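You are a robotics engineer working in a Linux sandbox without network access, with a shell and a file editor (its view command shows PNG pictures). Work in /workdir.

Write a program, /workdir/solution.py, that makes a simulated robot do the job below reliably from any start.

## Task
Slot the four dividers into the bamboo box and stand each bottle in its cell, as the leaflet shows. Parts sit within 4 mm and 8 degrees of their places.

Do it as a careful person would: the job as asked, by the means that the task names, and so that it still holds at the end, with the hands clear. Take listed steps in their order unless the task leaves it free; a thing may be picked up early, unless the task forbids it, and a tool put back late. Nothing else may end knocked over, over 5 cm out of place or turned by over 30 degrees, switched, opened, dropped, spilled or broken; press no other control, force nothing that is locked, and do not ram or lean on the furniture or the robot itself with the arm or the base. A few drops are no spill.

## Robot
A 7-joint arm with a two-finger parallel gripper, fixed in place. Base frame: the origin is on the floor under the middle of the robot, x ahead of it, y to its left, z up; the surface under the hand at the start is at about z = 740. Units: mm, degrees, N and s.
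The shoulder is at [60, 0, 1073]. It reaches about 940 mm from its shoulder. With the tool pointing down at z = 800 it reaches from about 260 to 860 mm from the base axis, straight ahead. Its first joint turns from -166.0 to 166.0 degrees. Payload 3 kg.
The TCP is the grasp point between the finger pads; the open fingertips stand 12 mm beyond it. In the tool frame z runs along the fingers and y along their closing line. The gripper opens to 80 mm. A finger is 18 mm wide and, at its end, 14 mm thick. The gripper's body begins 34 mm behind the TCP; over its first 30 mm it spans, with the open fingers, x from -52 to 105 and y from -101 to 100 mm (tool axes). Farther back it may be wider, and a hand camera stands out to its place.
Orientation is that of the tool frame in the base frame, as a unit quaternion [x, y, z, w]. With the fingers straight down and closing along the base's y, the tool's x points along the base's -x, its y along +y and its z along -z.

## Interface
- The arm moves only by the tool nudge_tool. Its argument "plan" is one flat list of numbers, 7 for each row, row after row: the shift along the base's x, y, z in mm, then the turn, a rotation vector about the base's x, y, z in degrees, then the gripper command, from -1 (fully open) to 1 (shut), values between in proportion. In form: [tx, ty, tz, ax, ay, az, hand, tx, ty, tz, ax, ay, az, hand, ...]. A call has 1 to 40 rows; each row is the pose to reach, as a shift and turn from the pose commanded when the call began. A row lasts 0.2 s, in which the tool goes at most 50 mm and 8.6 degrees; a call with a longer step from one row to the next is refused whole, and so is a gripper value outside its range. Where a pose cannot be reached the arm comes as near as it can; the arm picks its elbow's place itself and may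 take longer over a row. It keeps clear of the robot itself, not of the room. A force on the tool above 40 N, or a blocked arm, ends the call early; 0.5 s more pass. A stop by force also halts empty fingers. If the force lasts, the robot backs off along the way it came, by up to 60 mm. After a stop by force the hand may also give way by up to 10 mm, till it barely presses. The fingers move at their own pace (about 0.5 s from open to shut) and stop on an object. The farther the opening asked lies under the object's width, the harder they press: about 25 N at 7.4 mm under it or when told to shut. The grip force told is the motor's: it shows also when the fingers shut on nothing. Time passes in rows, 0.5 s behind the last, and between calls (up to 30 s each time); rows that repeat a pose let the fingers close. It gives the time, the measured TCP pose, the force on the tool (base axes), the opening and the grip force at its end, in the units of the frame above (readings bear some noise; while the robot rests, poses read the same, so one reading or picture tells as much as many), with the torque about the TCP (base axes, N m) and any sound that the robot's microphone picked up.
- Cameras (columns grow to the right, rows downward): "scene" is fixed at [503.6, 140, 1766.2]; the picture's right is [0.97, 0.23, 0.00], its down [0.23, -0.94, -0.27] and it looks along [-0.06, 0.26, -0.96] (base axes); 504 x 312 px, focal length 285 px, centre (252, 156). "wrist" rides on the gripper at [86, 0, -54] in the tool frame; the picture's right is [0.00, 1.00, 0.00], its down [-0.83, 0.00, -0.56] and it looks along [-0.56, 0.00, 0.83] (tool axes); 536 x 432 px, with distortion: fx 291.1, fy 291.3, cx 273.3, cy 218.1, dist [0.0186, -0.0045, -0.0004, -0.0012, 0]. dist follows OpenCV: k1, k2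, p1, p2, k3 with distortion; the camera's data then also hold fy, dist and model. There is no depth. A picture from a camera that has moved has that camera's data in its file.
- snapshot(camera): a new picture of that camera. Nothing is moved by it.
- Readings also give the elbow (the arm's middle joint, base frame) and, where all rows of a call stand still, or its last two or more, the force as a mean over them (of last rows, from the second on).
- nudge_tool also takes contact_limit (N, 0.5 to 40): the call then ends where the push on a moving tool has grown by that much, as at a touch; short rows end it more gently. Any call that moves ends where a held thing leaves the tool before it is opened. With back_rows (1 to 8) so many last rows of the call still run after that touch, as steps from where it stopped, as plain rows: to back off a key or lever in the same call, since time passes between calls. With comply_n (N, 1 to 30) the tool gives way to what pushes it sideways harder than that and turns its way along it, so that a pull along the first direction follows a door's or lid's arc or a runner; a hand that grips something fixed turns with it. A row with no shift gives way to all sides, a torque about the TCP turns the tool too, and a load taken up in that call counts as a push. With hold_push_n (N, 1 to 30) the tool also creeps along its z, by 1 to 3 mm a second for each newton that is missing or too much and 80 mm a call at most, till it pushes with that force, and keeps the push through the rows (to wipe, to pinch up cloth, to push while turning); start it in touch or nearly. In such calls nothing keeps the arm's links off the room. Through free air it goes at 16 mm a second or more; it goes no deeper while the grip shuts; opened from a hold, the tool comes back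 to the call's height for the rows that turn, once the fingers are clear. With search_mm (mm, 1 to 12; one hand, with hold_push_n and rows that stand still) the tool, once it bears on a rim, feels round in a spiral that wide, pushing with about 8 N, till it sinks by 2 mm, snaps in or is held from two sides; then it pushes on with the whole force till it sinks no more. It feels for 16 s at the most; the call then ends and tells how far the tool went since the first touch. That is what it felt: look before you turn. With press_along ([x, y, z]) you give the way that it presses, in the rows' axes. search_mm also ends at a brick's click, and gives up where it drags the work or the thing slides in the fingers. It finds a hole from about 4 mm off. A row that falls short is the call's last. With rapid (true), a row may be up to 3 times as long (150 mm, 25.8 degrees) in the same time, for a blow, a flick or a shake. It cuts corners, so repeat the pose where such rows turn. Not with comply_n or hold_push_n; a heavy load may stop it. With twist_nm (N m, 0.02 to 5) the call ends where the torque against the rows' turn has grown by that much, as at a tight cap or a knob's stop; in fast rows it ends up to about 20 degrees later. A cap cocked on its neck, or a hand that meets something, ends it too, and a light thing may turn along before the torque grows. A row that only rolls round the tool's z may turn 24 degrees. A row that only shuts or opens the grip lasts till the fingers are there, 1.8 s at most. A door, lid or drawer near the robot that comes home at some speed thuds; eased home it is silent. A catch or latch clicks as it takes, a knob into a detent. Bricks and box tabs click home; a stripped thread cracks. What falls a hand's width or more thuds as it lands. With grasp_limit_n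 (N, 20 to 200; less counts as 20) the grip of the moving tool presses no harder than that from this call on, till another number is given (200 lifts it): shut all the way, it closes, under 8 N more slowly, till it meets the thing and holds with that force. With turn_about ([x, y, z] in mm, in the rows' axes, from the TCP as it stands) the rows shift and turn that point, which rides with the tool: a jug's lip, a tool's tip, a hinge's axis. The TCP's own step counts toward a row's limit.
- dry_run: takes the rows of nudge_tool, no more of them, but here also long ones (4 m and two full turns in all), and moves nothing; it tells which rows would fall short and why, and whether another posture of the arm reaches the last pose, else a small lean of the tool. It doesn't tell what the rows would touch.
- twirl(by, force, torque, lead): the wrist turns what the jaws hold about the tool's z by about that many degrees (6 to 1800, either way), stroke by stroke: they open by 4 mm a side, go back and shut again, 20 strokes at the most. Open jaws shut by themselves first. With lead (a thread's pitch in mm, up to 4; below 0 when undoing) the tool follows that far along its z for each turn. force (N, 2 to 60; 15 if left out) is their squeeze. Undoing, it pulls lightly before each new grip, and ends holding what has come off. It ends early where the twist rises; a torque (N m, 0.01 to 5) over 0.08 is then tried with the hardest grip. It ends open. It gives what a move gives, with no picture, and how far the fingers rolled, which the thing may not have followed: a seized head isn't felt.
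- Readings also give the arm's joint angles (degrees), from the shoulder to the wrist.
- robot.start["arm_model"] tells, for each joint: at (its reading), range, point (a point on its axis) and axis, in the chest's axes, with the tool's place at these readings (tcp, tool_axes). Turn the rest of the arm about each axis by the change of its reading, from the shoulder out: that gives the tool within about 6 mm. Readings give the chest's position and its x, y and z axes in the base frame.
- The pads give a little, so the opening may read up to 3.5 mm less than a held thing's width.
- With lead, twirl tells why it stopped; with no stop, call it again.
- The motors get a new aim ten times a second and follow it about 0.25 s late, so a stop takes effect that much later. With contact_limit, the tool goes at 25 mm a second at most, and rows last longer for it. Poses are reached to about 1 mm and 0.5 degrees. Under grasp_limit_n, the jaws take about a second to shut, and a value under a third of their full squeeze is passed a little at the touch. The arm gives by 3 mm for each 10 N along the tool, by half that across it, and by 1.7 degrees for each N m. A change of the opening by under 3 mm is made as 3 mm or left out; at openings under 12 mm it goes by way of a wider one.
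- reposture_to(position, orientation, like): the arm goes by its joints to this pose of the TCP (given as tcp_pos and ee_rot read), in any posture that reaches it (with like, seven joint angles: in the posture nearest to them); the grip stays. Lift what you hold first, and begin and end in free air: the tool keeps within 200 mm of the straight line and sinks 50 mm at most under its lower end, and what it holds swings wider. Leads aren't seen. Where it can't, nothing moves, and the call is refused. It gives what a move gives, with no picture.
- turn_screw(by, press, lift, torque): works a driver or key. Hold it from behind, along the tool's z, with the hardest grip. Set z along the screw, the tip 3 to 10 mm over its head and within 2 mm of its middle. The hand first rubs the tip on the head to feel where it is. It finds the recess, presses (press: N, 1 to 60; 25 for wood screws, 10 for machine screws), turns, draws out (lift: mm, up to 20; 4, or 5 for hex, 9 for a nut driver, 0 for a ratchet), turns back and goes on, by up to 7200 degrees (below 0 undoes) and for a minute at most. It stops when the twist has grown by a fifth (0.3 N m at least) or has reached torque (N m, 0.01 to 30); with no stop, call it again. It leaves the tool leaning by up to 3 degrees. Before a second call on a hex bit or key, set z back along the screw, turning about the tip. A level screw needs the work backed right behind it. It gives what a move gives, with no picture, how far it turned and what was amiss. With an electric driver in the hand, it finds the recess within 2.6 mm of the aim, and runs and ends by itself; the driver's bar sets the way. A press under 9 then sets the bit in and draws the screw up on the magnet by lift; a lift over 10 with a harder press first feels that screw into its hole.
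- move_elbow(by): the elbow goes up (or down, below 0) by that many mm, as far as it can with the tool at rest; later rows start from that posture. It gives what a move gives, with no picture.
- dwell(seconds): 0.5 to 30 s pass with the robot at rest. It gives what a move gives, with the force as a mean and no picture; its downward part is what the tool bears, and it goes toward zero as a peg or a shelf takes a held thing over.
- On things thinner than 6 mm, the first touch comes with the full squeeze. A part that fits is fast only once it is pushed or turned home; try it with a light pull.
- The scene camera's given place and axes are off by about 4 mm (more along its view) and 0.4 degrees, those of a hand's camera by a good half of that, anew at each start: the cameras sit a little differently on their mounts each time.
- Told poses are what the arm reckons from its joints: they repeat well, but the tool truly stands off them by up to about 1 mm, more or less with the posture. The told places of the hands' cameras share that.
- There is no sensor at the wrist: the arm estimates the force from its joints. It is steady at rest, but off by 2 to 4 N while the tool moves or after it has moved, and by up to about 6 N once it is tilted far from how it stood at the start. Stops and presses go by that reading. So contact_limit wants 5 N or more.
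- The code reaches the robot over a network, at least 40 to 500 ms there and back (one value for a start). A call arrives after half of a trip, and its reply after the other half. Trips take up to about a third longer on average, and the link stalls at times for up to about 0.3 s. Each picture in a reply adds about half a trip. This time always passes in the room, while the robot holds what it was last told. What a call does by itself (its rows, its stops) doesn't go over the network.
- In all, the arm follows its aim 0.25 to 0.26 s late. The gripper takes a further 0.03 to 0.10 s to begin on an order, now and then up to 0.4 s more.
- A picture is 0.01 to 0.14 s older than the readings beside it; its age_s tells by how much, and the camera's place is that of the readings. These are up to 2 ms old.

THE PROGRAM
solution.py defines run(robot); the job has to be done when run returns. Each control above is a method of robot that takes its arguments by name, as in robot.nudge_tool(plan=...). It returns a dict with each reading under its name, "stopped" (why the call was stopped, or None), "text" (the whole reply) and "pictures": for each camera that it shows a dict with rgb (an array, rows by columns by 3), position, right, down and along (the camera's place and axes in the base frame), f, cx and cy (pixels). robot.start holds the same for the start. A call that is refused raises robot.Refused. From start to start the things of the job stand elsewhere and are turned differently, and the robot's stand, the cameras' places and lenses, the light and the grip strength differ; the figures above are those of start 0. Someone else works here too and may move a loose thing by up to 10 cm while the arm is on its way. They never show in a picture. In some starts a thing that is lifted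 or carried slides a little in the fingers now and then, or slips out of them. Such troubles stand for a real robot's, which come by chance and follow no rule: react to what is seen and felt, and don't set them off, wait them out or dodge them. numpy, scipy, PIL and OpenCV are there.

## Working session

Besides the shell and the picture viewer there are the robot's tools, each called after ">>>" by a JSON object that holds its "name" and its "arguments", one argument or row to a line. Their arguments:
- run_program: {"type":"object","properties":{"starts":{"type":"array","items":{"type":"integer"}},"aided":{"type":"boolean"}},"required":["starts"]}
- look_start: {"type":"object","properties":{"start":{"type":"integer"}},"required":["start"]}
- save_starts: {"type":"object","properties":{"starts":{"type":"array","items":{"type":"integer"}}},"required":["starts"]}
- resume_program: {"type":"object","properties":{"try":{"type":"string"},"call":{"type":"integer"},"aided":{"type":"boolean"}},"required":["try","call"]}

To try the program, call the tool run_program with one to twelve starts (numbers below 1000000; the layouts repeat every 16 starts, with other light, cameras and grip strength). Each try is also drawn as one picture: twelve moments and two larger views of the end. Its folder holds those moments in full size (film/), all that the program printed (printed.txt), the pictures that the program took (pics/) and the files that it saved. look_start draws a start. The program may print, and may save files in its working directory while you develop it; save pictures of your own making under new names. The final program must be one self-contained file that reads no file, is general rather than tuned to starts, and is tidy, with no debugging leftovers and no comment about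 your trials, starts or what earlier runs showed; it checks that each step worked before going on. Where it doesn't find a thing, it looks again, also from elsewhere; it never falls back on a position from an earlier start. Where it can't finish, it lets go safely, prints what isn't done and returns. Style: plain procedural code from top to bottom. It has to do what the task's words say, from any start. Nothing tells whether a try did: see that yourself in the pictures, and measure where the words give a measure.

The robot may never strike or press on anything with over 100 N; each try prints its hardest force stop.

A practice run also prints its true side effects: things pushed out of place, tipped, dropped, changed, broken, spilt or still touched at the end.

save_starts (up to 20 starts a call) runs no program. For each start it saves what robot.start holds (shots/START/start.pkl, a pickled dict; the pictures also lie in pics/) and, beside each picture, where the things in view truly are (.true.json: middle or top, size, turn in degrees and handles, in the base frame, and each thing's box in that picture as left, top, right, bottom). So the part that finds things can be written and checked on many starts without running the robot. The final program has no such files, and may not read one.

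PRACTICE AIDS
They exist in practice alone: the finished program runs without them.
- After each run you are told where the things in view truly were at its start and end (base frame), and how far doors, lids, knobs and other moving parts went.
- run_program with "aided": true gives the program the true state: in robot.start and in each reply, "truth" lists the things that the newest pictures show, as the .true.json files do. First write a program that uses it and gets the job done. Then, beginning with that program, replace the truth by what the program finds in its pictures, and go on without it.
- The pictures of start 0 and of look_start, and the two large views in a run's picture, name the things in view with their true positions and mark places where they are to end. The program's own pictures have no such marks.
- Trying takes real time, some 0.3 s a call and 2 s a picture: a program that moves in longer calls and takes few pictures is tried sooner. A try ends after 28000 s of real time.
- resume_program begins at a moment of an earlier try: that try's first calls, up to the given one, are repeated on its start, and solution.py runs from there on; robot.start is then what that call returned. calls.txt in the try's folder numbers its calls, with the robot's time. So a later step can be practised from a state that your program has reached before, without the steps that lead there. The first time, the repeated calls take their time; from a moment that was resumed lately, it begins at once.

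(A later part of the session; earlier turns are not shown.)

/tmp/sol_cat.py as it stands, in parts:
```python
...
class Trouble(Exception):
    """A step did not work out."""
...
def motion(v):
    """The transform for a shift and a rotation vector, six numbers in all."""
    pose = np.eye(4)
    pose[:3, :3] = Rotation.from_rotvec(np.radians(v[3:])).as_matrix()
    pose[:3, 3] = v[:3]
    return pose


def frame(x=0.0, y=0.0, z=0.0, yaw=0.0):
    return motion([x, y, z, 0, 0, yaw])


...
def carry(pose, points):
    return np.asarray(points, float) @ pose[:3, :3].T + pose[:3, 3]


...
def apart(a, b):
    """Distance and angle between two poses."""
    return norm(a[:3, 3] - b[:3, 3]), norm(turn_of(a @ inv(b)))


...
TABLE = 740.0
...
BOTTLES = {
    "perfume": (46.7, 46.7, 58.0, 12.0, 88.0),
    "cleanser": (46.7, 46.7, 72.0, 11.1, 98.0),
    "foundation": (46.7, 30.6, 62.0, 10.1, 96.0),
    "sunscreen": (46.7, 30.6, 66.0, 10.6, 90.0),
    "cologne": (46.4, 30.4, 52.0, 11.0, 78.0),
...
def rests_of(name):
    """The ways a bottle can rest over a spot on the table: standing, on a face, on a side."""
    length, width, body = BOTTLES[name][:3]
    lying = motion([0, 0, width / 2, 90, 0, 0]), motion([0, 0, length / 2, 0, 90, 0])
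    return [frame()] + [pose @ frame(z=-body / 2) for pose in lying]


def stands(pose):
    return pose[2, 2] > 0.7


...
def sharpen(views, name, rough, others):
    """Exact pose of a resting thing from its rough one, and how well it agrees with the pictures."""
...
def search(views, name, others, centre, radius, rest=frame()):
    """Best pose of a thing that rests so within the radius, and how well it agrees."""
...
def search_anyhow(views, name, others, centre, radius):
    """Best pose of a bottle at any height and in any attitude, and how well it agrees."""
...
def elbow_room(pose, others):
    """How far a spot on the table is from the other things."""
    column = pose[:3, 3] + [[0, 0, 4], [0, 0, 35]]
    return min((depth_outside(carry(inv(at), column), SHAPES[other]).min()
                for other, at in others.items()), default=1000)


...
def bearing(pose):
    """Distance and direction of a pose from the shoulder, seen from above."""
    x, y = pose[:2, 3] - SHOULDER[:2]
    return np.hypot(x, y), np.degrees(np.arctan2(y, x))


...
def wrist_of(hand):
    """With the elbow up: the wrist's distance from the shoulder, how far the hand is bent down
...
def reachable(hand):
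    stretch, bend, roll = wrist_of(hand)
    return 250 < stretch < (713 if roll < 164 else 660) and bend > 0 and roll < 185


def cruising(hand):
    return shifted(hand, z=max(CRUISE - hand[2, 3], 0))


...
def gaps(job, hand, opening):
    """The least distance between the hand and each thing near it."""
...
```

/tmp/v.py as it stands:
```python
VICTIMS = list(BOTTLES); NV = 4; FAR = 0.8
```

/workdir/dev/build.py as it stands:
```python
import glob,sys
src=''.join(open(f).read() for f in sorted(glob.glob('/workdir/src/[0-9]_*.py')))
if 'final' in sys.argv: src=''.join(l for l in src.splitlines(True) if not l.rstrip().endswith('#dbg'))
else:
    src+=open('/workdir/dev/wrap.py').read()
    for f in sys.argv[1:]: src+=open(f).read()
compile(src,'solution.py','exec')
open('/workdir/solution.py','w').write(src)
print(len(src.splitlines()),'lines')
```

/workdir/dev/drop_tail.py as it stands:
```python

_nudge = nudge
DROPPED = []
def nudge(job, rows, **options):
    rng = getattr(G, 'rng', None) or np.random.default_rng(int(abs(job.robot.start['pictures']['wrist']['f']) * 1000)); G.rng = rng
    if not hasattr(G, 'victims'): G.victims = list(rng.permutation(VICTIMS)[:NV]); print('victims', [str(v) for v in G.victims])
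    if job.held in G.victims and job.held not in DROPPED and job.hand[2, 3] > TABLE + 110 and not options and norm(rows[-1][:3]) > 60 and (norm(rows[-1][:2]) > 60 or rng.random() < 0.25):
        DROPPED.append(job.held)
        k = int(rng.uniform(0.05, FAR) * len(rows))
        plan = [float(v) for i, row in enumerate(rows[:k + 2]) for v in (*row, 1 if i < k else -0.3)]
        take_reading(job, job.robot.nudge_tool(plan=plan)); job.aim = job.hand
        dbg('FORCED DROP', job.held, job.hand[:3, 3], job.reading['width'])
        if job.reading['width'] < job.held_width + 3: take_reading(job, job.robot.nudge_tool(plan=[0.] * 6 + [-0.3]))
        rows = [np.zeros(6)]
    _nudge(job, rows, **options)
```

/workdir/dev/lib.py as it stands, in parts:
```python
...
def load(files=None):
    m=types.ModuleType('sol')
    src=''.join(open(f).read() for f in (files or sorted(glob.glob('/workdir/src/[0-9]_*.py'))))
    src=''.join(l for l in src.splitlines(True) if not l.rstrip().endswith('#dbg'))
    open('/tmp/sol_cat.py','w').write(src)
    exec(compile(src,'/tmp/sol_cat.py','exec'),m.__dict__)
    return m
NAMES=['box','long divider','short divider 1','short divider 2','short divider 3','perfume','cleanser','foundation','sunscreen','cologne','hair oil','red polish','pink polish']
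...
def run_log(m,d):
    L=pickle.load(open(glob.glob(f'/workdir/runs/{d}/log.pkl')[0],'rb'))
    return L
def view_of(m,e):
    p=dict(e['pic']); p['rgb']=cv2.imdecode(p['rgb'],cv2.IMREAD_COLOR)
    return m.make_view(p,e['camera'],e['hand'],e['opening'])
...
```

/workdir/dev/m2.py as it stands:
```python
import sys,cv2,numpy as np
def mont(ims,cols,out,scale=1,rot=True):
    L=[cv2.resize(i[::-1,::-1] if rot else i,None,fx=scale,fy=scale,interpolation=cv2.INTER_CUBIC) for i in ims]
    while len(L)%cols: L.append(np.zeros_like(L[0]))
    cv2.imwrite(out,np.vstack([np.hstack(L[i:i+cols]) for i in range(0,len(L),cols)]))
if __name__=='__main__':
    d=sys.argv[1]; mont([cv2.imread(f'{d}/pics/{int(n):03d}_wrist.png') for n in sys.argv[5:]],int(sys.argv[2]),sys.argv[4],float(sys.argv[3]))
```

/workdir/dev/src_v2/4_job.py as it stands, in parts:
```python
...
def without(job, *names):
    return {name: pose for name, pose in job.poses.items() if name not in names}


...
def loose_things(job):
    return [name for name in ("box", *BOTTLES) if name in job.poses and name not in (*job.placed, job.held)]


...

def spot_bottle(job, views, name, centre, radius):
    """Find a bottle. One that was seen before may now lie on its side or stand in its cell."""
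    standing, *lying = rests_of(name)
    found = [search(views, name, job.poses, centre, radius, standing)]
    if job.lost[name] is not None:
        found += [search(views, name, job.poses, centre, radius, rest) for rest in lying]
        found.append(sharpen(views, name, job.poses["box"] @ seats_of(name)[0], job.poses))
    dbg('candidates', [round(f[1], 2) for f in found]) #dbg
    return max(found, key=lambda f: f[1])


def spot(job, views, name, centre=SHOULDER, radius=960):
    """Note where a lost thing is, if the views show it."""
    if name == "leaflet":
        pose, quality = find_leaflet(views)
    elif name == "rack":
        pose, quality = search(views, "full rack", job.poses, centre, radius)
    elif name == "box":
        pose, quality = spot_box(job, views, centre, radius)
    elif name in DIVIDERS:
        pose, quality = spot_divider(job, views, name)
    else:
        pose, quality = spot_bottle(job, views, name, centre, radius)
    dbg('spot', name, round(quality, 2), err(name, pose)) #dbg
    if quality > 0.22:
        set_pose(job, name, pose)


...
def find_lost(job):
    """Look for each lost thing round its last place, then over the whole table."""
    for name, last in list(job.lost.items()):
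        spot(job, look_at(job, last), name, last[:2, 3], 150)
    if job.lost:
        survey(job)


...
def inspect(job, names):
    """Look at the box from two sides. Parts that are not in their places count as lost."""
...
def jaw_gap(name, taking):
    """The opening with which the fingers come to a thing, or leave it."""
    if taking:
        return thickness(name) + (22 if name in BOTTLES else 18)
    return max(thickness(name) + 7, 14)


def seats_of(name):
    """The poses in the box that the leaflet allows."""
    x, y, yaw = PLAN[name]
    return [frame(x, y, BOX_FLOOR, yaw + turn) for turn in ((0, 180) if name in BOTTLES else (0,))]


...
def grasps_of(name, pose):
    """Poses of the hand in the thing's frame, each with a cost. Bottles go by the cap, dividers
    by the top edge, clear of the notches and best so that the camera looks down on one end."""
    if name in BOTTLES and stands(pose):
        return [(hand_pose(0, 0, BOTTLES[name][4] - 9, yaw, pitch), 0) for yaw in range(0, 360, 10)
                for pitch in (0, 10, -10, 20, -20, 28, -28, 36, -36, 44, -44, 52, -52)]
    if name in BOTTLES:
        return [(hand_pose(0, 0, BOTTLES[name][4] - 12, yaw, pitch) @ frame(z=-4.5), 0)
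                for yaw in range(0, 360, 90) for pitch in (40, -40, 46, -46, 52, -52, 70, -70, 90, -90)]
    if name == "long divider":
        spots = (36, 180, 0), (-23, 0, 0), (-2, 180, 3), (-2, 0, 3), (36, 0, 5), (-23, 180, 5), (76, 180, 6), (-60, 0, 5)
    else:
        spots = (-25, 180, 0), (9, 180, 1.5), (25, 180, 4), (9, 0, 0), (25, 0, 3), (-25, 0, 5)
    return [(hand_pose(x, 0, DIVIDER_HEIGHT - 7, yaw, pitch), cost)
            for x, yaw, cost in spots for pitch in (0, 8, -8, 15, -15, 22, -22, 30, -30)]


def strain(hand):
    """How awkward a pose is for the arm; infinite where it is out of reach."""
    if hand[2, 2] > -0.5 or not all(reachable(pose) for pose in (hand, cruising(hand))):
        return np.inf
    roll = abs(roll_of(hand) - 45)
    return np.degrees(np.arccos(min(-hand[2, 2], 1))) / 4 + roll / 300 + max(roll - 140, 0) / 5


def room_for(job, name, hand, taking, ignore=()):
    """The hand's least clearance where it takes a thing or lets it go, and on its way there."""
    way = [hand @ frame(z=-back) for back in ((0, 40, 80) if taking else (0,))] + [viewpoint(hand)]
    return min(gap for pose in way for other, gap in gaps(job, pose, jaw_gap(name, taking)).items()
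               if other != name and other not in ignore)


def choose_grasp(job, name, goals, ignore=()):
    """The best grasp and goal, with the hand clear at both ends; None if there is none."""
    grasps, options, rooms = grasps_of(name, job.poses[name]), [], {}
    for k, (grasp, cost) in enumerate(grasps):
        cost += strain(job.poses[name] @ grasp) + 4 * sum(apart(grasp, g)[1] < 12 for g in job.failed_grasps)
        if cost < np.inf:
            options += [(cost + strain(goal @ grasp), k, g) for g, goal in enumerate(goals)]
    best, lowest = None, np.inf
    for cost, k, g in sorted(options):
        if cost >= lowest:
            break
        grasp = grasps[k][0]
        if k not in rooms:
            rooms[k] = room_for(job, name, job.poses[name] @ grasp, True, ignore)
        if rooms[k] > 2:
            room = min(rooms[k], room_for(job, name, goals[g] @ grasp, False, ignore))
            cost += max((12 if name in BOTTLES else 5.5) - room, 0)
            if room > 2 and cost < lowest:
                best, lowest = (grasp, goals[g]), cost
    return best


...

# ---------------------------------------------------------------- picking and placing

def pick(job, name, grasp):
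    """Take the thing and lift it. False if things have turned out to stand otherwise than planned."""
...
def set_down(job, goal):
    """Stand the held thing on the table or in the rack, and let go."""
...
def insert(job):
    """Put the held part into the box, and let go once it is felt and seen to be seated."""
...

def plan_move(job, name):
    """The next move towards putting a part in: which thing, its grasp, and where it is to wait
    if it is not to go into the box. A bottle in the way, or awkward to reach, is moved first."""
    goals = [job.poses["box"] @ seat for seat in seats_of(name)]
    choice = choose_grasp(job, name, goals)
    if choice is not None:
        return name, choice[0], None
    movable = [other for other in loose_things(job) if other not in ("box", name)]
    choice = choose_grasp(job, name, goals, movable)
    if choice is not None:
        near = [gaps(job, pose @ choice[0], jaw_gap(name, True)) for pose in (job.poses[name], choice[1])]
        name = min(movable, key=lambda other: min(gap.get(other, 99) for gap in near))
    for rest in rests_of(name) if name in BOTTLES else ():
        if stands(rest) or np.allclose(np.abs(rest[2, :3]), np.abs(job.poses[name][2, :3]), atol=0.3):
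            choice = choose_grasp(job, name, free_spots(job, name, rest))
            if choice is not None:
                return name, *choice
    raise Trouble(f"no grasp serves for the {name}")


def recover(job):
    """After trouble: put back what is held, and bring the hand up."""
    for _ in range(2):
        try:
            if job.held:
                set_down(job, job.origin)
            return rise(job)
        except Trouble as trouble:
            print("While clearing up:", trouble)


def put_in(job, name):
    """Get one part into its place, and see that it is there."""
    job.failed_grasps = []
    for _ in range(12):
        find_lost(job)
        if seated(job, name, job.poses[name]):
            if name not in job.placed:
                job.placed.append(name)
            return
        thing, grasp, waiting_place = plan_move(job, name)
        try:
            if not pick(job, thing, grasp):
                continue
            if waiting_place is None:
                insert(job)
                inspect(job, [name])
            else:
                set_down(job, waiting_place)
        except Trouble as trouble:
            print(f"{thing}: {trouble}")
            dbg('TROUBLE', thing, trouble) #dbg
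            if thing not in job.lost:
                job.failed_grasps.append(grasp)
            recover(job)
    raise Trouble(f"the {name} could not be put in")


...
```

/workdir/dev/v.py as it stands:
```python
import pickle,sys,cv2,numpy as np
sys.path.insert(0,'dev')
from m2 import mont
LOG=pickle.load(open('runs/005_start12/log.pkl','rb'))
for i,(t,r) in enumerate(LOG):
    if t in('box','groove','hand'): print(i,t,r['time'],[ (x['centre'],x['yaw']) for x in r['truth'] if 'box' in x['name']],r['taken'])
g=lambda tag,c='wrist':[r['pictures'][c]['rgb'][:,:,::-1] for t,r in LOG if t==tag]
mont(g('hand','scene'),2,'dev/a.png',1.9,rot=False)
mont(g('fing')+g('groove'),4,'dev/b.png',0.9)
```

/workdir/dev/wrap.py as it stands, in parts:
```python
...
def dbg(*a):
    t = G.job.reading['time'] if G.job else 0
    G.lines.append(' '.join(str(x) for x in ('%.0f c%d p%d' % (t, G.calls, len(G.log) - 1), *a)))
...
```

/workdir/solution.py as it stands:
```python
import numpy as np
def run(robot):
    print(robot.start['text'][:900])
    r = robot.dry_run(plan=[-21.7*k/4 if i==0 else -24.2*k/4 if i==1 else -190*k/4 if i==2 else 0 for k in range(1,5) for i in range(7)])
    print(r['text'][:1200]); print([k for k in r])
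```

View /workdir/dev/a.png

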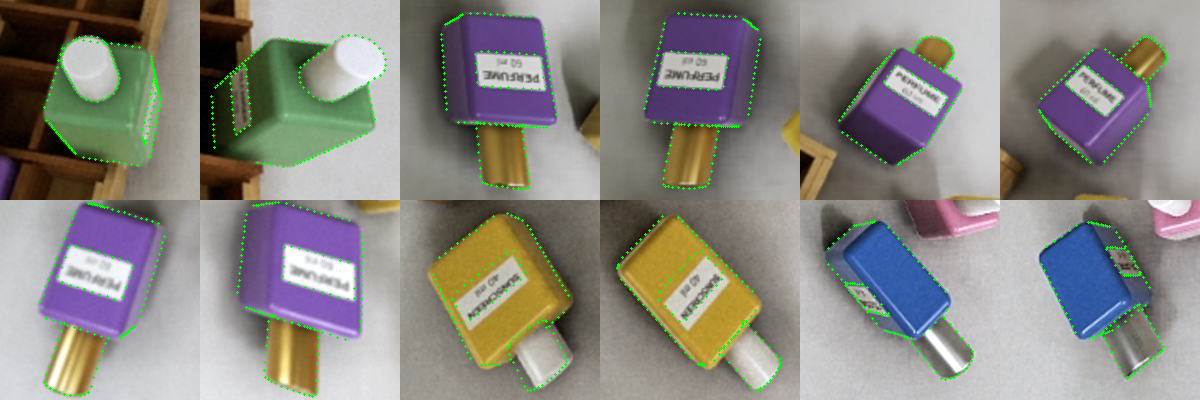

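```bash
cd /workdir && python3 - <<'EOF'
p='src/4_job.py'; s=open(p).read()
def between(a,b,new):
    global s
    i=s.index(a); j=s.index(b,i); s=s[:i]+new+s[j:]
between('def spot_bottle','def spot(','''def spot_bottle(job, views, name, centre, radius):
    """Find a bottle. One that was seen before may have fallen since."""
    standing, *lying = rests_of(name)
    found = [search(views, name, job.poses, centre, radius, standing)]
    if job.lost[name] is not None:
        found.append(sharpen(views, name, job.poses["box"] @ seats_of(name)[0], job.poses))
        found += [search(views, name, job.poses, centre, radius, rest) for rest in lying]
        pose, quality = search_anyhow(views, name, job.poses, centre, radius)
        found.append((pose, quality - 0.06))
    dbg('candidates', [round(float(f[1]), 2) for f in found]) #dbg
    return max(found, key=lambda f: f[1])


''')
s=s.replace("for yaw in range(0, 360, 90) for pitch in (40, -40, 46, -46, 52, -52, 70, -70, 90, -90)]","for yaw in range(0, 360, 10) for pitch in (40, -40, 46, -46, 52, -52, 70, -70, 90)]")
between('def strain','def room_for','''def strain(hand):
    """How awkward a pose is for the arm; infinite where it is out of reach."""
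    if hand[2, 2] > -0.5 or not all(reachable(pose) for pose in (hand, cruising(hand))):
        return np.inf
    _, bend, roll = wrist_of(hand)
    lean = np.degrees(np.arccos(min(-hand[2, 2], 1)))
    return lean / 4 + roll / 300 + max(roll - 140, 0) / 5 + max(15 - bend, 0) / 2


''')
between('def choose_grasp','# ---------------------------------------------------------------- picking','''def best_move(job, name, start, goals, ignore=()):
    """The best grasp and goal, with the hand clear at both ends. The cost is infinite if there is none."""
    grasps, options, rooms = grasps_of(name, start), [], {}
    for k, (grasp, cost) in enumerate(grasps):
        cost += strain(start @ grasp) + 4 * sum(apart(grasp, g)[1] < 12 for g in job.failed_grasps)
        if cost < np.inf:
            options += [(cost + strain(goal @ grasp), k, g) for g, goal in enumerate(goals)]
    best = SimpleNamespace(cost=np.inf)
    for cost, k, g in sorted(options):
        if cost >= best.cost:
            break
        grasp = grasps[k][0]
        if k not in rooms:
            rooms[k] = room_for(job, name, start @ grasp, True, ignore)
        if rooms[k] > 2:
            room = min(rooms[k], room_for(job, name, goals[g] @ grasp, False, ignore))
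            cost += max((12 if name in BOTTLES else 5.5) - room, 0)
            if room > 2 and cost < best.cost:
                best = SimpleNamespace(cost=cost, name=name, start=start, grasp=grasp, goal=goals[g])
    return best


def free_spots(job, name, hands=()):
    """Clear places amid the things, and so on the table, where a bottle is not in the hands' way."""
    others = without(job, name)
    bulky = {other: pose for other, pose in others.items() if other not in BOTTLES}
    hull = cv2.convexHull(np.array(job.known_table, np.float32))
    spots = [frame(x, y, TABLE) for x in range(-700, 900, 20) for y in range(-800, 800, 20)
             if cv2.pointPolygonTest(hull, (x, y), False) >= 0 and 380 < bearing(frame(x, y))[0] < 700
             and all(norm(carry(hand, (0, 0, -50))[:2] - (x, y)) > 170 for hand in hands)]
    spots.sort(key=lambda spot: apart(spot, job.poses[name])[0] / 100
               - min(elbow_room(spot, others), elbow_room(spot, bulky) - 40, 100))
    chosen = []
    for spot in spots:
        if len(chosen) < 5 and elbow_room(spot, others) > 45 and all(apart(spot, c)[0] > 70 for c in chosen):
            chosen.append(spot)
    return chosen


def standing_at(spot):
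    return [spot @ frame(yaw=yaw) for yaw in range(0, 360, 45)]


def lying_at(job, name, spot):
    """Poses for a fallen bottle on that spot, the same side up."""
    if stands(job.poses[name]) or elbow_room(spot, without(job, name)) < 70:
        return []
    rests = [rest @ frame(yaw=yaw) for rest in rests_of(name)[1:] for yaw in (0, 180)]
    rest = max(rests, key=lambda rest: rest[2, :3] @ job.poses[name][2, :3])
    return [pose @ rest for pose in standing_at(spot)]


def best_route(job, name, ignore=()):
    """The moves that bring a part to its seat; none if there is no way. A bottle may first be stood
    on a clear spot, and before that be laid there the handy way round."""
    start, seats = job.poses[name], [job.poses["box"] @ seat for seat in seats_of(name)]
    routes = [[best_move(job, name, start, seats, ignore)]] if stands(start) else []
    if name in BOTTLES and not (routes and routes[0][0].cost < np.inf):
        for spot in free_spots(job, name):
            last = best_move(job, name, spot, seats, ignore)
            routes.append([best_move(job, name, start, standing_at(spot), ignore), last])
            for lying in lying_at(job, name, spot):
                routes.append([best_move(job, name, start, [lying], ignore),
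                               best_move(job, name, lying, standing_at(spot), ignore), last])
    routes = [route for route in routes if all(step.cost < np.inf for step in route)]
    return min(routes, key=lambda route: sum(20 + step.cost for step in route), default=[])


def plan_move(job, name):
    """The next move towards putting a part in, and whether it is the last.
    A bottle that is in the way is moved aside first."""
    route = best_route(job, name)
    if route:
        return route[0], len(route) == 1
    movable = [other for other in loose_things(job) if other not in ("box", name)]
    hands = [pose @ step.grasp for step in best_route(job, name, movable) for pose in (step.start, step.goal)]
    near = [gaps(job, hand @ frame(z=-back), jaw_gap(name, True)) for hand in hands for back in (0, 40, 80)]
    for gap, other in sorted((gap[other], other) for gap in near for other in movable if other in gap):
        goals = [goal for spot in free_spots(job, other, hands)
                 for goal in standing_at(spot) + lying_at(job, other, spot)]
        step = best_move(job, other, job.poses[other], goals)
        if gap < 12 and step.cost < np.inf:
            return step, False
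    raise Trouble(f"no grasp serves for the {name}")


''')
between('def plan_move(job, name):\n    """The next move towards putting a part in: which','def recover','')
between('        thing, grasp, waiting_place = plan_move','            recover(job)\n    raise Trouble(f"the {name} could','''        step, is_last = plan_move(job, name)
        dbg('PLAN', step.name, 'cost %.0f' % step.cost, is_last, 'tilts', [round(np.degrees(np.arccos(np.clip(p[2, 2], -1, 1)))) for p in (step.start, step.goal)], np.round(step.goal[:3, 3]), np.round(wrist_of(step.start @ step.grasp)), np.round(wrist_of(step.goal @ step.grasp))) #dbg
        try:
            if not pick(job, step.name, step.grasp):
                continue
            if is_last:
                insert(job)
                inspect(job, [name])
            else:
                set_down(job, step.goal)
        except Trouble as trouble:
            print(f"{step.name}: {trouble}")
            dbg('TROUBLE', step.name, trouble) #dbg
            if step.name not in job.lost:
                job.failed_grasps.append(step.grasp)
''')
s=s.replace("    for _ in range(12):\n        find_lost(job)","    for _ in range(16):\n        find_lost(job)")
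open(p,'w').write(s)
EOF
cd dev && cat > t23.py <<'EOF'
from lib import *
m=load()
def J(L,k): e=L[k]; return m.SimpleNamespace(poses=dict(e['poses']),placed=list(e['placed']),held=None,lost={},failed_grasps=[],known_table=[p[:2,3] for p in L[6]['poses'].values()])
def show(s,last):
    print('   ',s.name,'cost %.0f'%s.cost,last,'tilts',[round(np.degrees(np.arccos(np.clip(p[2,2],-1,1)))) for p in (s.start,s.goal,s.start@s.grasp@m.motion([0,0,0,180,0,0]),s.goal@s.grasp@m.motion([0,0,0,180,0,0]))],s.goal[:3,3].round(),np.round(m.wrist_of(s.start@s.grasp)),np.round(m.wrist_of(s.goal@s.grasp)))
if __name__=='__main__':
  for a in sys.argv[1:]:
    r,ks,name=a.split(':'); name=[n for n in NAMES if n.startswith(name)][0]
    L=run_log(m,r); ks=[int(k) for k in ks.split(',')]; V=[view_of(m,L[k]) for k in ks]; job=J(L,ks[-1]); job.lost={name:np.eye(4)}
    m.spot(job,V,name,L[ks[-1]]['truth'][name]['centre'][:2],150); print(a,job.poses[name][:3,3].round())
    for i in range(8):
        t=time.time()
        try: s,last=m.plan_move(job,name)
        except m.Trouble as e: print(e); break
        show(s,(last,round(time.time()-t))); job.poses[s.name]=s.goal
        if last: break
EOF
python3 t23.py 015_start17:54,55:cleanser 015_start18:36,37:perfume 015_start19:36,37:perfume 015_start27:37,38:perfume 015_start28:70,71:sunscreen 011_start13:64,65:cologne
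```

```text
015_start17:54,55:cleanser [500. 362. 779.]
    cleanser cost 0 (True, 0) tilts [0, 0, 0, 0] [457. 419. 748.] [481.  36.   2.] [490.  33.   7.]
015_start18:36,37:perfume [403. 429. 763.]
    sunscreen cost 0 (False, 17) tilts [0, 0, 0, 0] [240. 500. 740.] [405.  23.   9.] [446.  27.   0.]
    perfume cost 19 (False, 13) tilts [90, 90, 20, 20] [679. 301. 763.] [432.  20. 133.] [593.  16. 110.]
    perfume cost 23 (False, 14) tilts [90, 0, 38, 52] [680. 260. 740.] [709.  58. 110.] [685.  49.  92.]
    perfume cost 0 (True, 0) tilts [0, 0, 0, 0] [436. 495. 748.] [586.  41.  33.] [536.  36.  24.]
015_start19:36,37:perfume [419. 381. 766.]
    perfume cost 30 (False, 10) tilts [92, 0, 41, 52] [540. 220. 740.] [631.  64.  77.] [573.  53. 108.]
    perfume cost 0 (True, 0) tilts [0, 0, 0, 0] [301. 401. 748.] [443.  26.  25.] [382.  22.   4.]
015_start27:37,38:perfume [429. 160. 763.]
    perfume cost 10 (False, 9) tilts [90, 90, 0, 0] [531.  20. 763.] [427.  18. 125.] [470.  23.  47.]
    perfume cost 23 (False, 11) tilts [90, 0, 38, 52] [600.  80. 740.] [615.  79.  47.] [508.  21.  99.]
    perfume cost 0 (True, 0) tilts [0, 0, 0, 0] [548. 289. 748.] [460.  28.  23.] [481.  31.  50.]
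015_start28:70,71:sunscreen [316. 420. 755.]
    sunscreen cost 15 (False, 9) tilts [90, 90, 0, 0] [700. 167. 755.] [359.   9. 176.] [607.  39.  24.]
    sunscreen cost 31 (False, 13) tilts [90, 0, 38, 52] [700. 180. 740.] [674.  53.  24.] [592.  20.  87.]
    sunscreen cost 0 (True, 0) tilts [0, 0, 0, 0] [501. 486. 748.] [579.  41.  19.] [569.  40.  62.]
011_start13:64,65:cologne [300. 382. 763.]
    cologne cost 12 (False, 10) tilts [90, 90, 0, 0] [238. 622. 763.] [326.   7. 176.] [601.  39.  11.]
    cologne cost 23 (False, 10) tilts [90, 0, 44, 46] [580. 460. 740.] [708.  59.  11.] [652.  39.  84.]
    cologne cost 1 (True, 0) tilts [0, 0, 0, 0] [ -2. 574. 748.] [609.  44.  51.] [492.  31.  59.]
```

```bash
cd /workdir && sed -i "s/int(abs(job.robot.start\['pictures'\]\['wrist'\]\['f'\]) \* 1000)/int(job.robot.start['pictures']['wrist']['rgb'].sum())/" dev/drop_tail.py && echo "VICTIMS = list(BOTTLES); NV = 4; FAR = 0.95" > /tmp/v.py && python3 dev/build.py dev/drop_tail.py /tmp/v.py
cat > dev/ev.sh <<'EOF'
#!/bin/bash
# ev.sh run : events after trouble
for d in /workdir/runs/$1*; do echo "== $(basename $d)"; grep -E "FORCED|TROUBLE|gone|PLAN.*False|candidates|spot" $d/dbg.txt | awk '$3!="p2"' | sed 's/np.float64//g; s/ it slipped out of the fingers/ slip/' | cut -c1-${2:-135}; done
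EOF
chmod +x dev/ev.sh
```

```text
1429 lines
```

>>> {"name": "run_program", "arguments": {
  "starts": [18,19,27,28,26,30],
  "aided": true
}}

```text
start 18: the program ran to its end; ended at 975 s after 482 calls; force stops 0; side effects: none; picture: runs/017_start18/film.png
truly, at the start (base frame, mm): bamboo box middle [408.0, 557.0, 759.0], turned 131.0 degrees; long divider middle [219.0, 700.0, 771.0], turned -45.0 degrees; short divider middle [191.0, 672.0, 771.0], turned -45.0 degrees; short divider middle [163.0, 643.0, 771.0], turned -45.0 degrees; short divider middle [134.0, 615.0, 771.0], turned -45.0 degrees; perfume bottle middle [390.0, 408.0, 784.0], turned -18.0 degrees; cleanser bottle middle [777.0, 368.0, 789.0], turned -27.0 degrees; foundation bottle middle [564.0, 127.0, 788.0], turned -136.0 degrees; sunscreen bottle middle [424.0, 328.0, 785.0], turned 98.0 degrees; cologne bottle middle [482.0, 279.0, 779.0], turned -76.0 degrees; hair oil bottle middle [654.0, 384.0, 782.0], turned -87.0 degrees; nail polish bottle middle [324.0, 316.0, 780.0], turned -24.0 degrees; nail polish bottle middle [458.0, 169.0, 780.0], turned 159.0 degrees
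truly, at the end (base frame, mm): bamboo box middle [406.0, 560.0, 759.0], turned 132.0 degrees; long divider middle [412.0, 566.0, 771.0], turned 132.0 degrees; short divider middle [434.0, 530.0, 771.0], turned -139.0 degrees; short divider middle [395.0, 573.0, 771.0], turned -139.0 degrees; short divider middle [368.0, 603.0, 771.0], turned -138.0 degrees; perfume bottle middle [437.0, 495.0, 792.0], turned -48.0 degrees; cleanser bottle middle [400.0, 539.0, 797.0], turned -48.0 degrees; foundation bottle middle [366.0, 575.0, 796.0], turned -138.0 degrees; sunscreen bottle middle [339.0, 605.0, 793.0], turned -138.0 degrees; cologne bottle middle [474.0, 527.0, 787.0], turned -49.0 degrees; hair oil bottle middle [436.0, 570.0, 790.0], turned -49.0 degrees; nail polish bottle middle [403.0, 607.0, 788.0], turned -49.0 degrees; nail polish bottle middle [374.0, 637.0, 788.0], turned 130.0 degrees; leaflet middle [545.0, 741.0, 873.0], turned -30.0 degrees
victims ['perfume', 'pink polish', 'foundation', 'cologne']
perfume: it slipped out of the fingers
foundation: it slipped out of the fingers
cologne: it slipped out of the fingers
pink polish: it slipped out of the fingers
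pink polish: it slipped out of the fingers
pink polish: it slipped out of the fingers
Not done: nothing
cpu 149, time 975, calls 482, pictures 117

start 19: the program ran to its end; ended at 922 s after 415 calls; force stops 0; side effects: organizer green was dropped, not set down; organizer red was dropped, not set down; organizer blue was dropped, not set down; picture: runs/017_start19/film.png
truly, at the start (base frame, mm): bamboo box middle [299.0, 470.0, 759.0], turned 108.0 degrees; long divider middle [184.0, 735.0, 771.0], turned -45.0 degrees; short divider middle [156.0, 707.0, 771.0], turned -45.0 degrees; short divider middle [127.0, 679.0, 771.0], turned -45.0 degrees; short divider middle [99.0, 651.0, 771.0], turned -45.0 degrees; perfume bottle middle [601.0, 445.0, 784.0], turned -146.0 degrees; cleanser bottle middle [486.0, 154.0, 789.0], turned -134.0 degrees; foundation bottle middle [676.0, 376.0, 788.0], turned 155.0 degrees; sunscreen bottle middle [398.0, 309.0, 785.0], turned 45.0 degrees; cologne bottle middle [604.0, 283.0, 779.0], turned -125.0 degrees; hair oil bottle middle [465.0, 244.0, 782.0], turned -19.0 degrees; nail polish bottle middle [505.0, 510.0, 780.0], turned 8.0 degrees; nail polish bottle middle [332.0, 254.0, 780.0], turned -137.0 degrees; leaflet middle [550.0, 713.0, 873.0], turned -44.0 degrees
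truly, at the end (base frame, mm): bamboo box middle [299.0, 473.0, 759.0], turned 108.0 degrees; long divider middle [307.0, 475.0, 771.0], turned 108.0 degrees; short divider middle [312.0, 434.0, 771.0], turned -162.0 degrees; short divider middle [294.0, 488.0, 771.0], turned -162.0 degrees; short divider middle [282.0, 527.0, 771.0], turned -161.0 degrees; perfume bottle middle [302.0, 402.0, 792.0], turned -72.0 degrees; cleanser bottle middle [283.0, 455.0, 797.0], turned -71.0 degrees; foundation bottle middle [268.0, 501.0, 796.0], turned -162.0 degrees; sunscreen bottle middle [255.0, 540.0, 793.0], turned 18.0 degrees; cologne bottle middle [347.0, 416.0, 787.0], turned -71.0 degrees; hair oil bottle middle [331.0, 470.0, 790.0], turned -72.0 degrees; nail polish bottle middle [314.0, 516.0, 788.0], turned 108.0 degrees; nail polish bottle middle [300.0, 556.0, 788.0], turned -73.0 degrees
victims ['red polish', 'sunscreen', 'cologne', 'cleanser']
cleanser: it slipped out of the fingers
sunscreen: it slipped out of the fingers
cologne: it slipped out of the fingers
red polish: it slipped out of the fingers
Not done: nothing
cpu 101, time 921, calls 415, pictures 106

start 27: the program ran to its end; ended at 1054 s after 514 calls; force stops 0; side effects: none; picture: runs/017_start27/film.png
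truly, at the start (base frame, mm): bamboo box middle [561.0, 358.0, 759.0], turned 96.0 degrees; long divider middle [550.0, 590.0, 771.0], turned -90.0 degrees; short divider middle [510.0, 590.0, 771.0], turned -90.0 degrees; short divider middle [470.0, 590.0, 771.0], turned -90.0 degrees; short divider middle [430.0, 590.0, 771.0], turned -90.0 degrees; perfume bottle middle [351.0, 163.0, 784.0], turned 179.0 degrees; cleanser bottle middle [652.0, -160.0, 789.0], turned -86.0 degrees; foundation bottle middle [491.0, -100.0, 788.0], turned -108.0 degrees; sunscreen bottle middle [483.0, 122.0, 785.0], turned -143.0 degrees; cologne bottle middle [574.0, 177.0, 779.0], turned -155.0 degrees; hair oil bottle middle [390.0, 33.0, 782.0], turned 25.0 degrees; nail polish bottle middle [349.0, -46.0, 780.0], turned 104.0 degrees; nail polish bottle middle [404.0, 346.0, 780.0], turned 29.0 degrees
truly, at the end (base frame, mm): bamboo box middle [561.0, 362.0, 759.0], turned 96.0 degrees; long divider middle [569.0, 362.0, 771.0], turned 96.0 degrees; short divider middle [566.0, 321.0, 771.0], turned -174.0 degrees; short divider middle [559.0, 377.0, 771.0], turned -174.0 degrees; short divider middle [555.0, 418.0, 771.0], turned -174.0 degrees; perfume bottle middle [549.0, 290.0, 792.0], turned 97.0 degrees; cleanser bottle middle [543.0, 347.0, 797.0], turned -84.0 degrees; foundation bottle middle [536.0, 396.0, 796.0], turned 7.0 degrees; sunscreen bottle middle [535.0, 436.0, 793.0], turned -174.0 degrees; cologne bottle middle [597.0, 296.0, 787.0], turned 97.0 degrees; hair oil bottle middle [591.0, 352.0, 790.0], turned -83.0 degrees; nail polish bottle middle [585.0, 401.0, 788.0], turned -85.0 degrees; nail polish bottle middle [582.0, 442.0, 788.0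], turned 96.0 degrees; leaflet middle [798.0, 246.0, 873.0], turned -80.0 degrees
victims ['sunscreen', 'foundation', 'hair oil', 'cleanser']
cleanser: it slipped out of the fingers
foundation: it slipped out of the fingers
sunscreen: it slipped out of the fingers
hair oil: it slipped out of the fingers
red polish: it slipped out of the fingers
pink polish: the arm did not get there (out of reach)
pink polish: the arm did not get there (out of reach)
pink polish: the arm did not get there (out of reach)
pink polish: the arm did not get there (out of reach)
Not done: nothing
cpu 126, time 1054, calls 514, pictures 117

start 28: the program ran to its end; ended at 921 s after 472 calls; force stops 0; side effects: organizer blue was dropped, not set down; organizer pink was dropped, not set down; organizer purple was dropped, not set down; picture: runs/017_start28/film.png
truly, at the start (base frame, mm): bamboo box middle [418.0, 485.0, 759.0], turned -15.0 degrees; long divider middle [255.0, 665.0, 771.0], turned -45.0 degrees; short divider middle [226.0, 636.0, 771.0], turned -45.0 degrees; short divider middle [198.0, 608.0, 771.0], turned -45.0 degrees; short divider middle [170.0, 580.0, 771.0], turned -45.0 degrees; perfume bottle middle [746.0, 139.0, 784.0], turned 109.0 degrees; cleanser bottle middle [476.0, 275.0, 789.0], turned 153.0 degrees; foundation bottle middle [582.0, 385.0, 788.0], turned 178.0 degrees; sunscreen bottle middle [243.0, 377.0, 785.0], turned 18.0 degrees; cologne bottle middle [537.0, 303.0, 779.0], turned 130.0 degrees; hair oil bottle middle [597.0, 112.0, 782.0], turned 125.0 degrees; nail polish bottle middle [365.0, 271.0, 780.0], turned 128.0 degrees; nail polish bottle middle [462.0, 134.0, 780.0], turned -147.0 degrees
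truly, at the end (base frame, mm): bamboo box middle [421.0, 485.0, 759.0], turned -15.0 degrees; long divider middle [419.0, 477.0, 771.0], turned -15.0 degrees; short divider middle [381.0, 495.0, 771.0], turned 75.0 degrees; short divider middle [436.0, 481.0, 771.0], turned 75.0 degrees; short divider middle [476.0, 471.0, 771.0], turned 76.0 degrees; perfume bottle middle [359.0, 522.0, 792.0], turned 166.0 degrees; cleanser bottle middle [415.0, 508.0, 797.0], turned 165.0 degrees; foundation bottle middle [461.0, 496.0, 796.0], turned -104.0 degrees; sunscreen bottle middle [500.0, 486.0, 793.0], turned 75.0 degrees; cologne bottle middle [346.0, 476.0, 787.0], turned -14.0 degrees; hair oil bottle middle [402.0, 461.0, 790.0], turned 165.0 degrees; nail polish bottle middle [450.0, 449.0, 788.0], turned 166.0 degrees; nail polish bottle middle [489.0, 439.0, 788.0], turned 168.0 degrees; leaflet middle [623.0, 647.0, 873.0], turned -50.0 degrees
victims ['cologne', 'red polish', 'pink polish', 'perfume']
perfume: it slipped out of the fingers
cologne: it slipped out of the fingers
red polish: it slipped out of the fingers
pink polish: it slipped out of the fingers
Not done: nothing
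cpu 129, time 921, calls 472, pictures 117

start 26: the program ran to its end; ended at 1206 s after 531 calls; force stops 0; side effects: organizer red was dropped, not set down; organizer green was dropped, not set down; organizer blue was dropped, not set down; organizer pink was dropped, not set down; picture: runs/017_start26/film.png
truly, at the start (base frame, mm): bamboo box middle [286.0, 556.0, 759.0], turned 121.0 degrees; long divider middle [219.0, 771.0, 771.0], turned -45.0 degrees; short divider middle [191.0, 742.0, 771.0], turned -45.0 degrees; short divider middle [163.0, 714.0, 771.0], turned -45.0 degrees; short divider middle [134.0, 686.0, 771.0], turned -45.0 degrees; perfume bottle middle [764.0, 498.0, 784.0], turned 33.0 degrees; cleanser bottle middle [463.0, 401.0, 789.0], turned 19.0 degrees; foundation bottle middle [523.0, 245.0, 788.0], turned 136.0 degrees; sunscreen bottle middle [355.0, 657.0, 785.0], turned 141.0 degrees; cologne bottle middle [576.0, 144.0, 779.0], turned 3.0 degrees; hair oil bottle middle [654.0, 359.0, 782.0], turned -61.0 degrees; nail polish bottle middle [477.0, 593.0, 780.0], turned 101.0 degrees; nail polish bottle middle [629.0, 226.0, 780.0], turned 45.0 degrees
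truly, at the end (base frame, mm): bamboo box middle [287.0, 554.0, 759.0], turned 121.0 degrees; long divider middle [294.0, 558.0, 771.0], turned 121.0 degrees; short divider middle [308.0, 518.0, 771.0], turned -149.0 degrees; short divider middle [279.0, 568.0, 771.0], turned -149.0 degrees; short divider middle [258.0, 603.0, 771.0], turned -149.0 degrees; perfume bottle middle [304.0, 484.0, 792.0], turned 120.0 degrees; cleanser bottle middle [275.0, 532.0, 797.0], turned -58.0 degrees; foundation bottle middle [251.0, 574.0, 796.0], turned -150.0 degrees; sunscreen bottle middle [230.0, 609.0, 793.0], turned -150.0 degrees; cologne bottle middle [347.0, 508.0, 787.0], turned -60.0 degrees; hair oil bottle middle [319.0, 558.0, 790.0], turned -60.0 degrees; nail polish bottle middle [294.0, 600.0, 788.0], turned 120.0 degrees; nail polish bottle middle [271.0, 633.0, 788.0], turned -59.0 degrees; leaflet middle [589.0, 698.0, 873.0], turned -48.0 degrees
victims ['cleanser', 'cologne', 'red polish', 'pink polish']
cleanser: it slipped out of the fingers
cologne: it slipped out of the fingers
red polish: it slipped out of the fingers
pink polish: it slipped out of the fingers
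Not done: pink polish
cpu 188, time 1206, calls 531, pictures 128

start 30: the program ran to its end; ended at 862 s after 431 calls; force stops 0; side effects: none; picture: runs/017_start30/film.png
truly, at the start (base frame, mm): bamboo box middle [399.0, 582.0, 759.0], turned 145.0 degrees; long divider middle [254.0, 806.0, 771.0], turned -45.0 degrees; short divider middle [226.0, 778.0, 771.0], turned -45.0 degrees; short divider middle [198.0, 750.0, 771.0], turned -45.0 degrees; short divider middle [170.0, 721.0, 771.0], turned -45.0 degrees; perfume bottle middle [466.0, 349.0, 784.0], turned -83.0 degrees; cleanser bottle middle [554.0, 633.0, 789.0], turned -121.0 degrees; foundation bottle middle [640.0, 522.0, 788.0], turned 89.0 degrees; sunscreen bottle middle [297.0, 520.0, 785.0], turned -148.0 degrees; cologne bottle middle [550.0, 302.0, 779.0], turned -57.0 degrees; hair oil bottle middle [803.0, 329.0, 782.0], turned 97.0 degrees; nail polish bottle middle [363.0, 441.0, 780.0], turned -88.0 degrees; nail polish bottle middle [654.0, 356.0, 780.0], turned -180.0 degrees
truly, at the end (base frame, mm): bamboo box middle [398.0, 587.0, 759.0], turned 145.0 degrees; long divider middle [402.0, 593.0, 771.0], turned 145.0 degrees; short divider middle [432.0, 564.0, 771.0], turned -125.0 degrees; short divider middle [384.0, 596.0, 771.0], turned -125.0 degrees; short divider middle [351.0, 619.0, 771.0], turned -125.0 degrees; perfume bottle middle [443.0, 531.0, 792.0], turned -35.0 degrees; cleanser bottle middle [397.0, 562.0, 797.0], turned -35.0 degrees; foundation bottle middle [356.0, 592.0, 796.0], turned 55.0 degrees; sunscreen bottle middle [323.0, 615.0, 793.0], turned 57.0 degrees; cologne bottle middle [470.0, 569.0, 787.0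], turned 146.0 degrees; hair oil bottle middle [425.0, 603.0, 790.0], turned 145.0 degrees; nail polish bottle middle [438.0, 681.0, 755.0], turned 95.0 degrees; nail polish bottle middle [654.0, 356.0, 780.0], turned -180.0 degrees; leaflet middle [681.0, 710.0, 873.0], turned -44.0 degrees
victims ['foundation', 'perfume', 'red polish', 'sunscreen']
perfume: it slipped out of the fingers
foundation: it slipped out of the fingers
sunscreen: it slipped out of the fingers
red polish: it slipped out of the fingers
Stopped: no grasp serves for the red polish
Not done: red polish, pink polish
cpu 119, time 862, calls 431, pictures 107
```

```bash
cd /workdir; dev/ev.sh 017_start26 | tail -32; dev/ev.sh 017_start27 | tail -14; dev/ev.sh 017_start30 | tail -6
```

```text
== 017_start26
352 c165 p41 FORCED DROP cleanser [308.8 509.2 950.5] 51.5
353 c166 p41 TROUBLE cleanser slip
359 c170 p43 candidates [0.31, -0.0, 0.61, 0.65, 0.77]
359 c170 p43 spot cleanser 0.77 TRUE d=[-1.5  1.5  2.4] yaw=0.6 tilt=90/91.8
359 c170 p43 PLAN cleanser cost 4 False tilts [92, 90] [440. 304. 763.] [604.  41.  42.] [467.  22.   1.]
419 c187 p46 PLAN cleanser cost 23 False tilts [90, 0] [520. 460. 740.] [581.  59.  22.] [611.  33.  90.]
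637 c294 p69 FORCED DROP cologne [552.3 180.9 950.1] 52.0
638 c295 p69 TROUBLE cologne slip
644 c299 p71 candidates [0.53, 0.0, 0.15, 0.18, 0.48]
644 c299 p71 spot cologne 0.53 TRUE d=[ 0.4 -2.1  0. ] yaw=-0.7 tilt=0/0.0
767 c361 p85 FORCED DROP red polish [306.  596.4 950.1] 52.0
768 c362 p85 TROUBLE red polish slip
773 c366 p87 candidates [0.24, 0.0, 0.6, 0.55, 0.59]
773 c366 p87 spot red polish 0.6 TRUE d=[-1.7  0.9  0.1] yaw=1.7 tilt=90/90.0
773 c366 p87 PLAN red polish cost 4 False tilts [90, 90] [520. 398. 755.] [654.  46.  26.] [577.  34.   0.]
833 c384 p90 PLAN red polish cost 31 False tilts [90, 0] [520. 400. 740.] [687.  67.  15.] [588.  34.  95.]
962 c439 p101 FORCED DROP pink polish [297.5 606.8 949.9] 51.8
963 c440 p101 TROUBLE pink polish slip
971 c444 p103 candidates [0.18, -0.0, 0.55, 0.66, 0.67]
971 c444 p103 spot pink polish 0.67 TRUE d=[111.9 428.2 -22.1] yaw=-48.6 tilt=0/92.0
971 c444 p103 PLAN pink polish cost 5 False tilts [92, 90] [620. 298. 755.] [636.  45. 107.] [591.  36.  12.]
1041 c462 p106 PLAN pink polish cost 31 False tilts [90, 0] [620. 300. 740.] [681.  60.  12.] [640.  45.  95.]
1164 c511 p117 candidates [0.0, 0.57, 0.0, 0.0, 0.11]
1164 c511 p117 spot pink polish 0.57 TRUE d=[  2.7  -1.2 -58.9] yaw=4.2 tilt=0/0.0
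1180 c519 p121 candidates [0.0, 0.56, 0.0, 0.0, 0.39]
1180 c519 p121 spot pink polish 0.56 TRUE d=[  2.7  -1.  -58.9] yaw=4.6 tilt=0/0.0
1196 c527 p125 candidates [0.0, 0.59, 0.0, 0.0, 0.57]
1196 c527 p125 spot pink polish 0.59 TRUE d=[  2.9  -1.1 -58.9] yaw=4.5 tilt=0/0.0
484 c249 p63 spot sunscreen 0.55 TRUE d=[ 0.3 -0.3  0. ] yaw=4.0 tilt=0/0.0
557 c287 p72 FORCED DROP hair oil [400.4  52.7 950. ] 51.9
558 c288 p72 TROUBLE hair oil slip
565 c292 p74 candidates [0.04, 0.0, 0.38, 0.05, 0.38]
565 c292 p74 spot hair oil 0.38 TRUE d=[0.4 0.3 0.2] yaw=-82.1 tilt=90/90.0
565 c292 p74 PLAN hair oil cost 31 False tilts [90, 0] [500. 100. 740.] [354.  17.  44.] [419.  15. 104.]
698 c349 p85 TROUBLE red polish slip
706 c356 p87 candidates [0.17, 0.0, 0.51, 0.49, 0.49]
706 c356 p87 spot red polish 0.51 TRUE d=[-0.9 -0.9  0.1] yaw=52.3 tilt=90/90.0
706 c356 p87 PLAN red polish cost 31 False tilts [90, 0] [500.   0. 740.] [427.  53.  38.] [437.  26. 109.]
850 c416 p98 TROUBLE pink polish the arm did not get there (out of reach)
890 c435 p101 TROUBLE pink polish the arm did not get there (out of reach)
936 c455 p104 TROUBLE pink polish the arm did not get there (out of reach)
981 c476 p107 TROUBLE pink polish the arm did not get there (out of reach)
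669 c334 p84 candidates [0.62, 0.0, 0.12, 0.2, 0.6]
669 c334 p84 spot sunscreen 0.62 TRUE d=[-0.3 -0.7 -0. ] yaw=1.0 tilt=0/0.0
856 c426 p104 FORCED DROP red polish [373.4 614.3 950.2] 52.0
857 c427 p104 TROUBLE red polish slip
862 c431 p106 candidates [0.16, 0.0, 0.5, 0.64, 0.6]
862 c431 p106 spot red polish 0.64 TRUE d=[ 1.7 -1.4  0.1] yaw=-1.7 tilt=90/90.0
```

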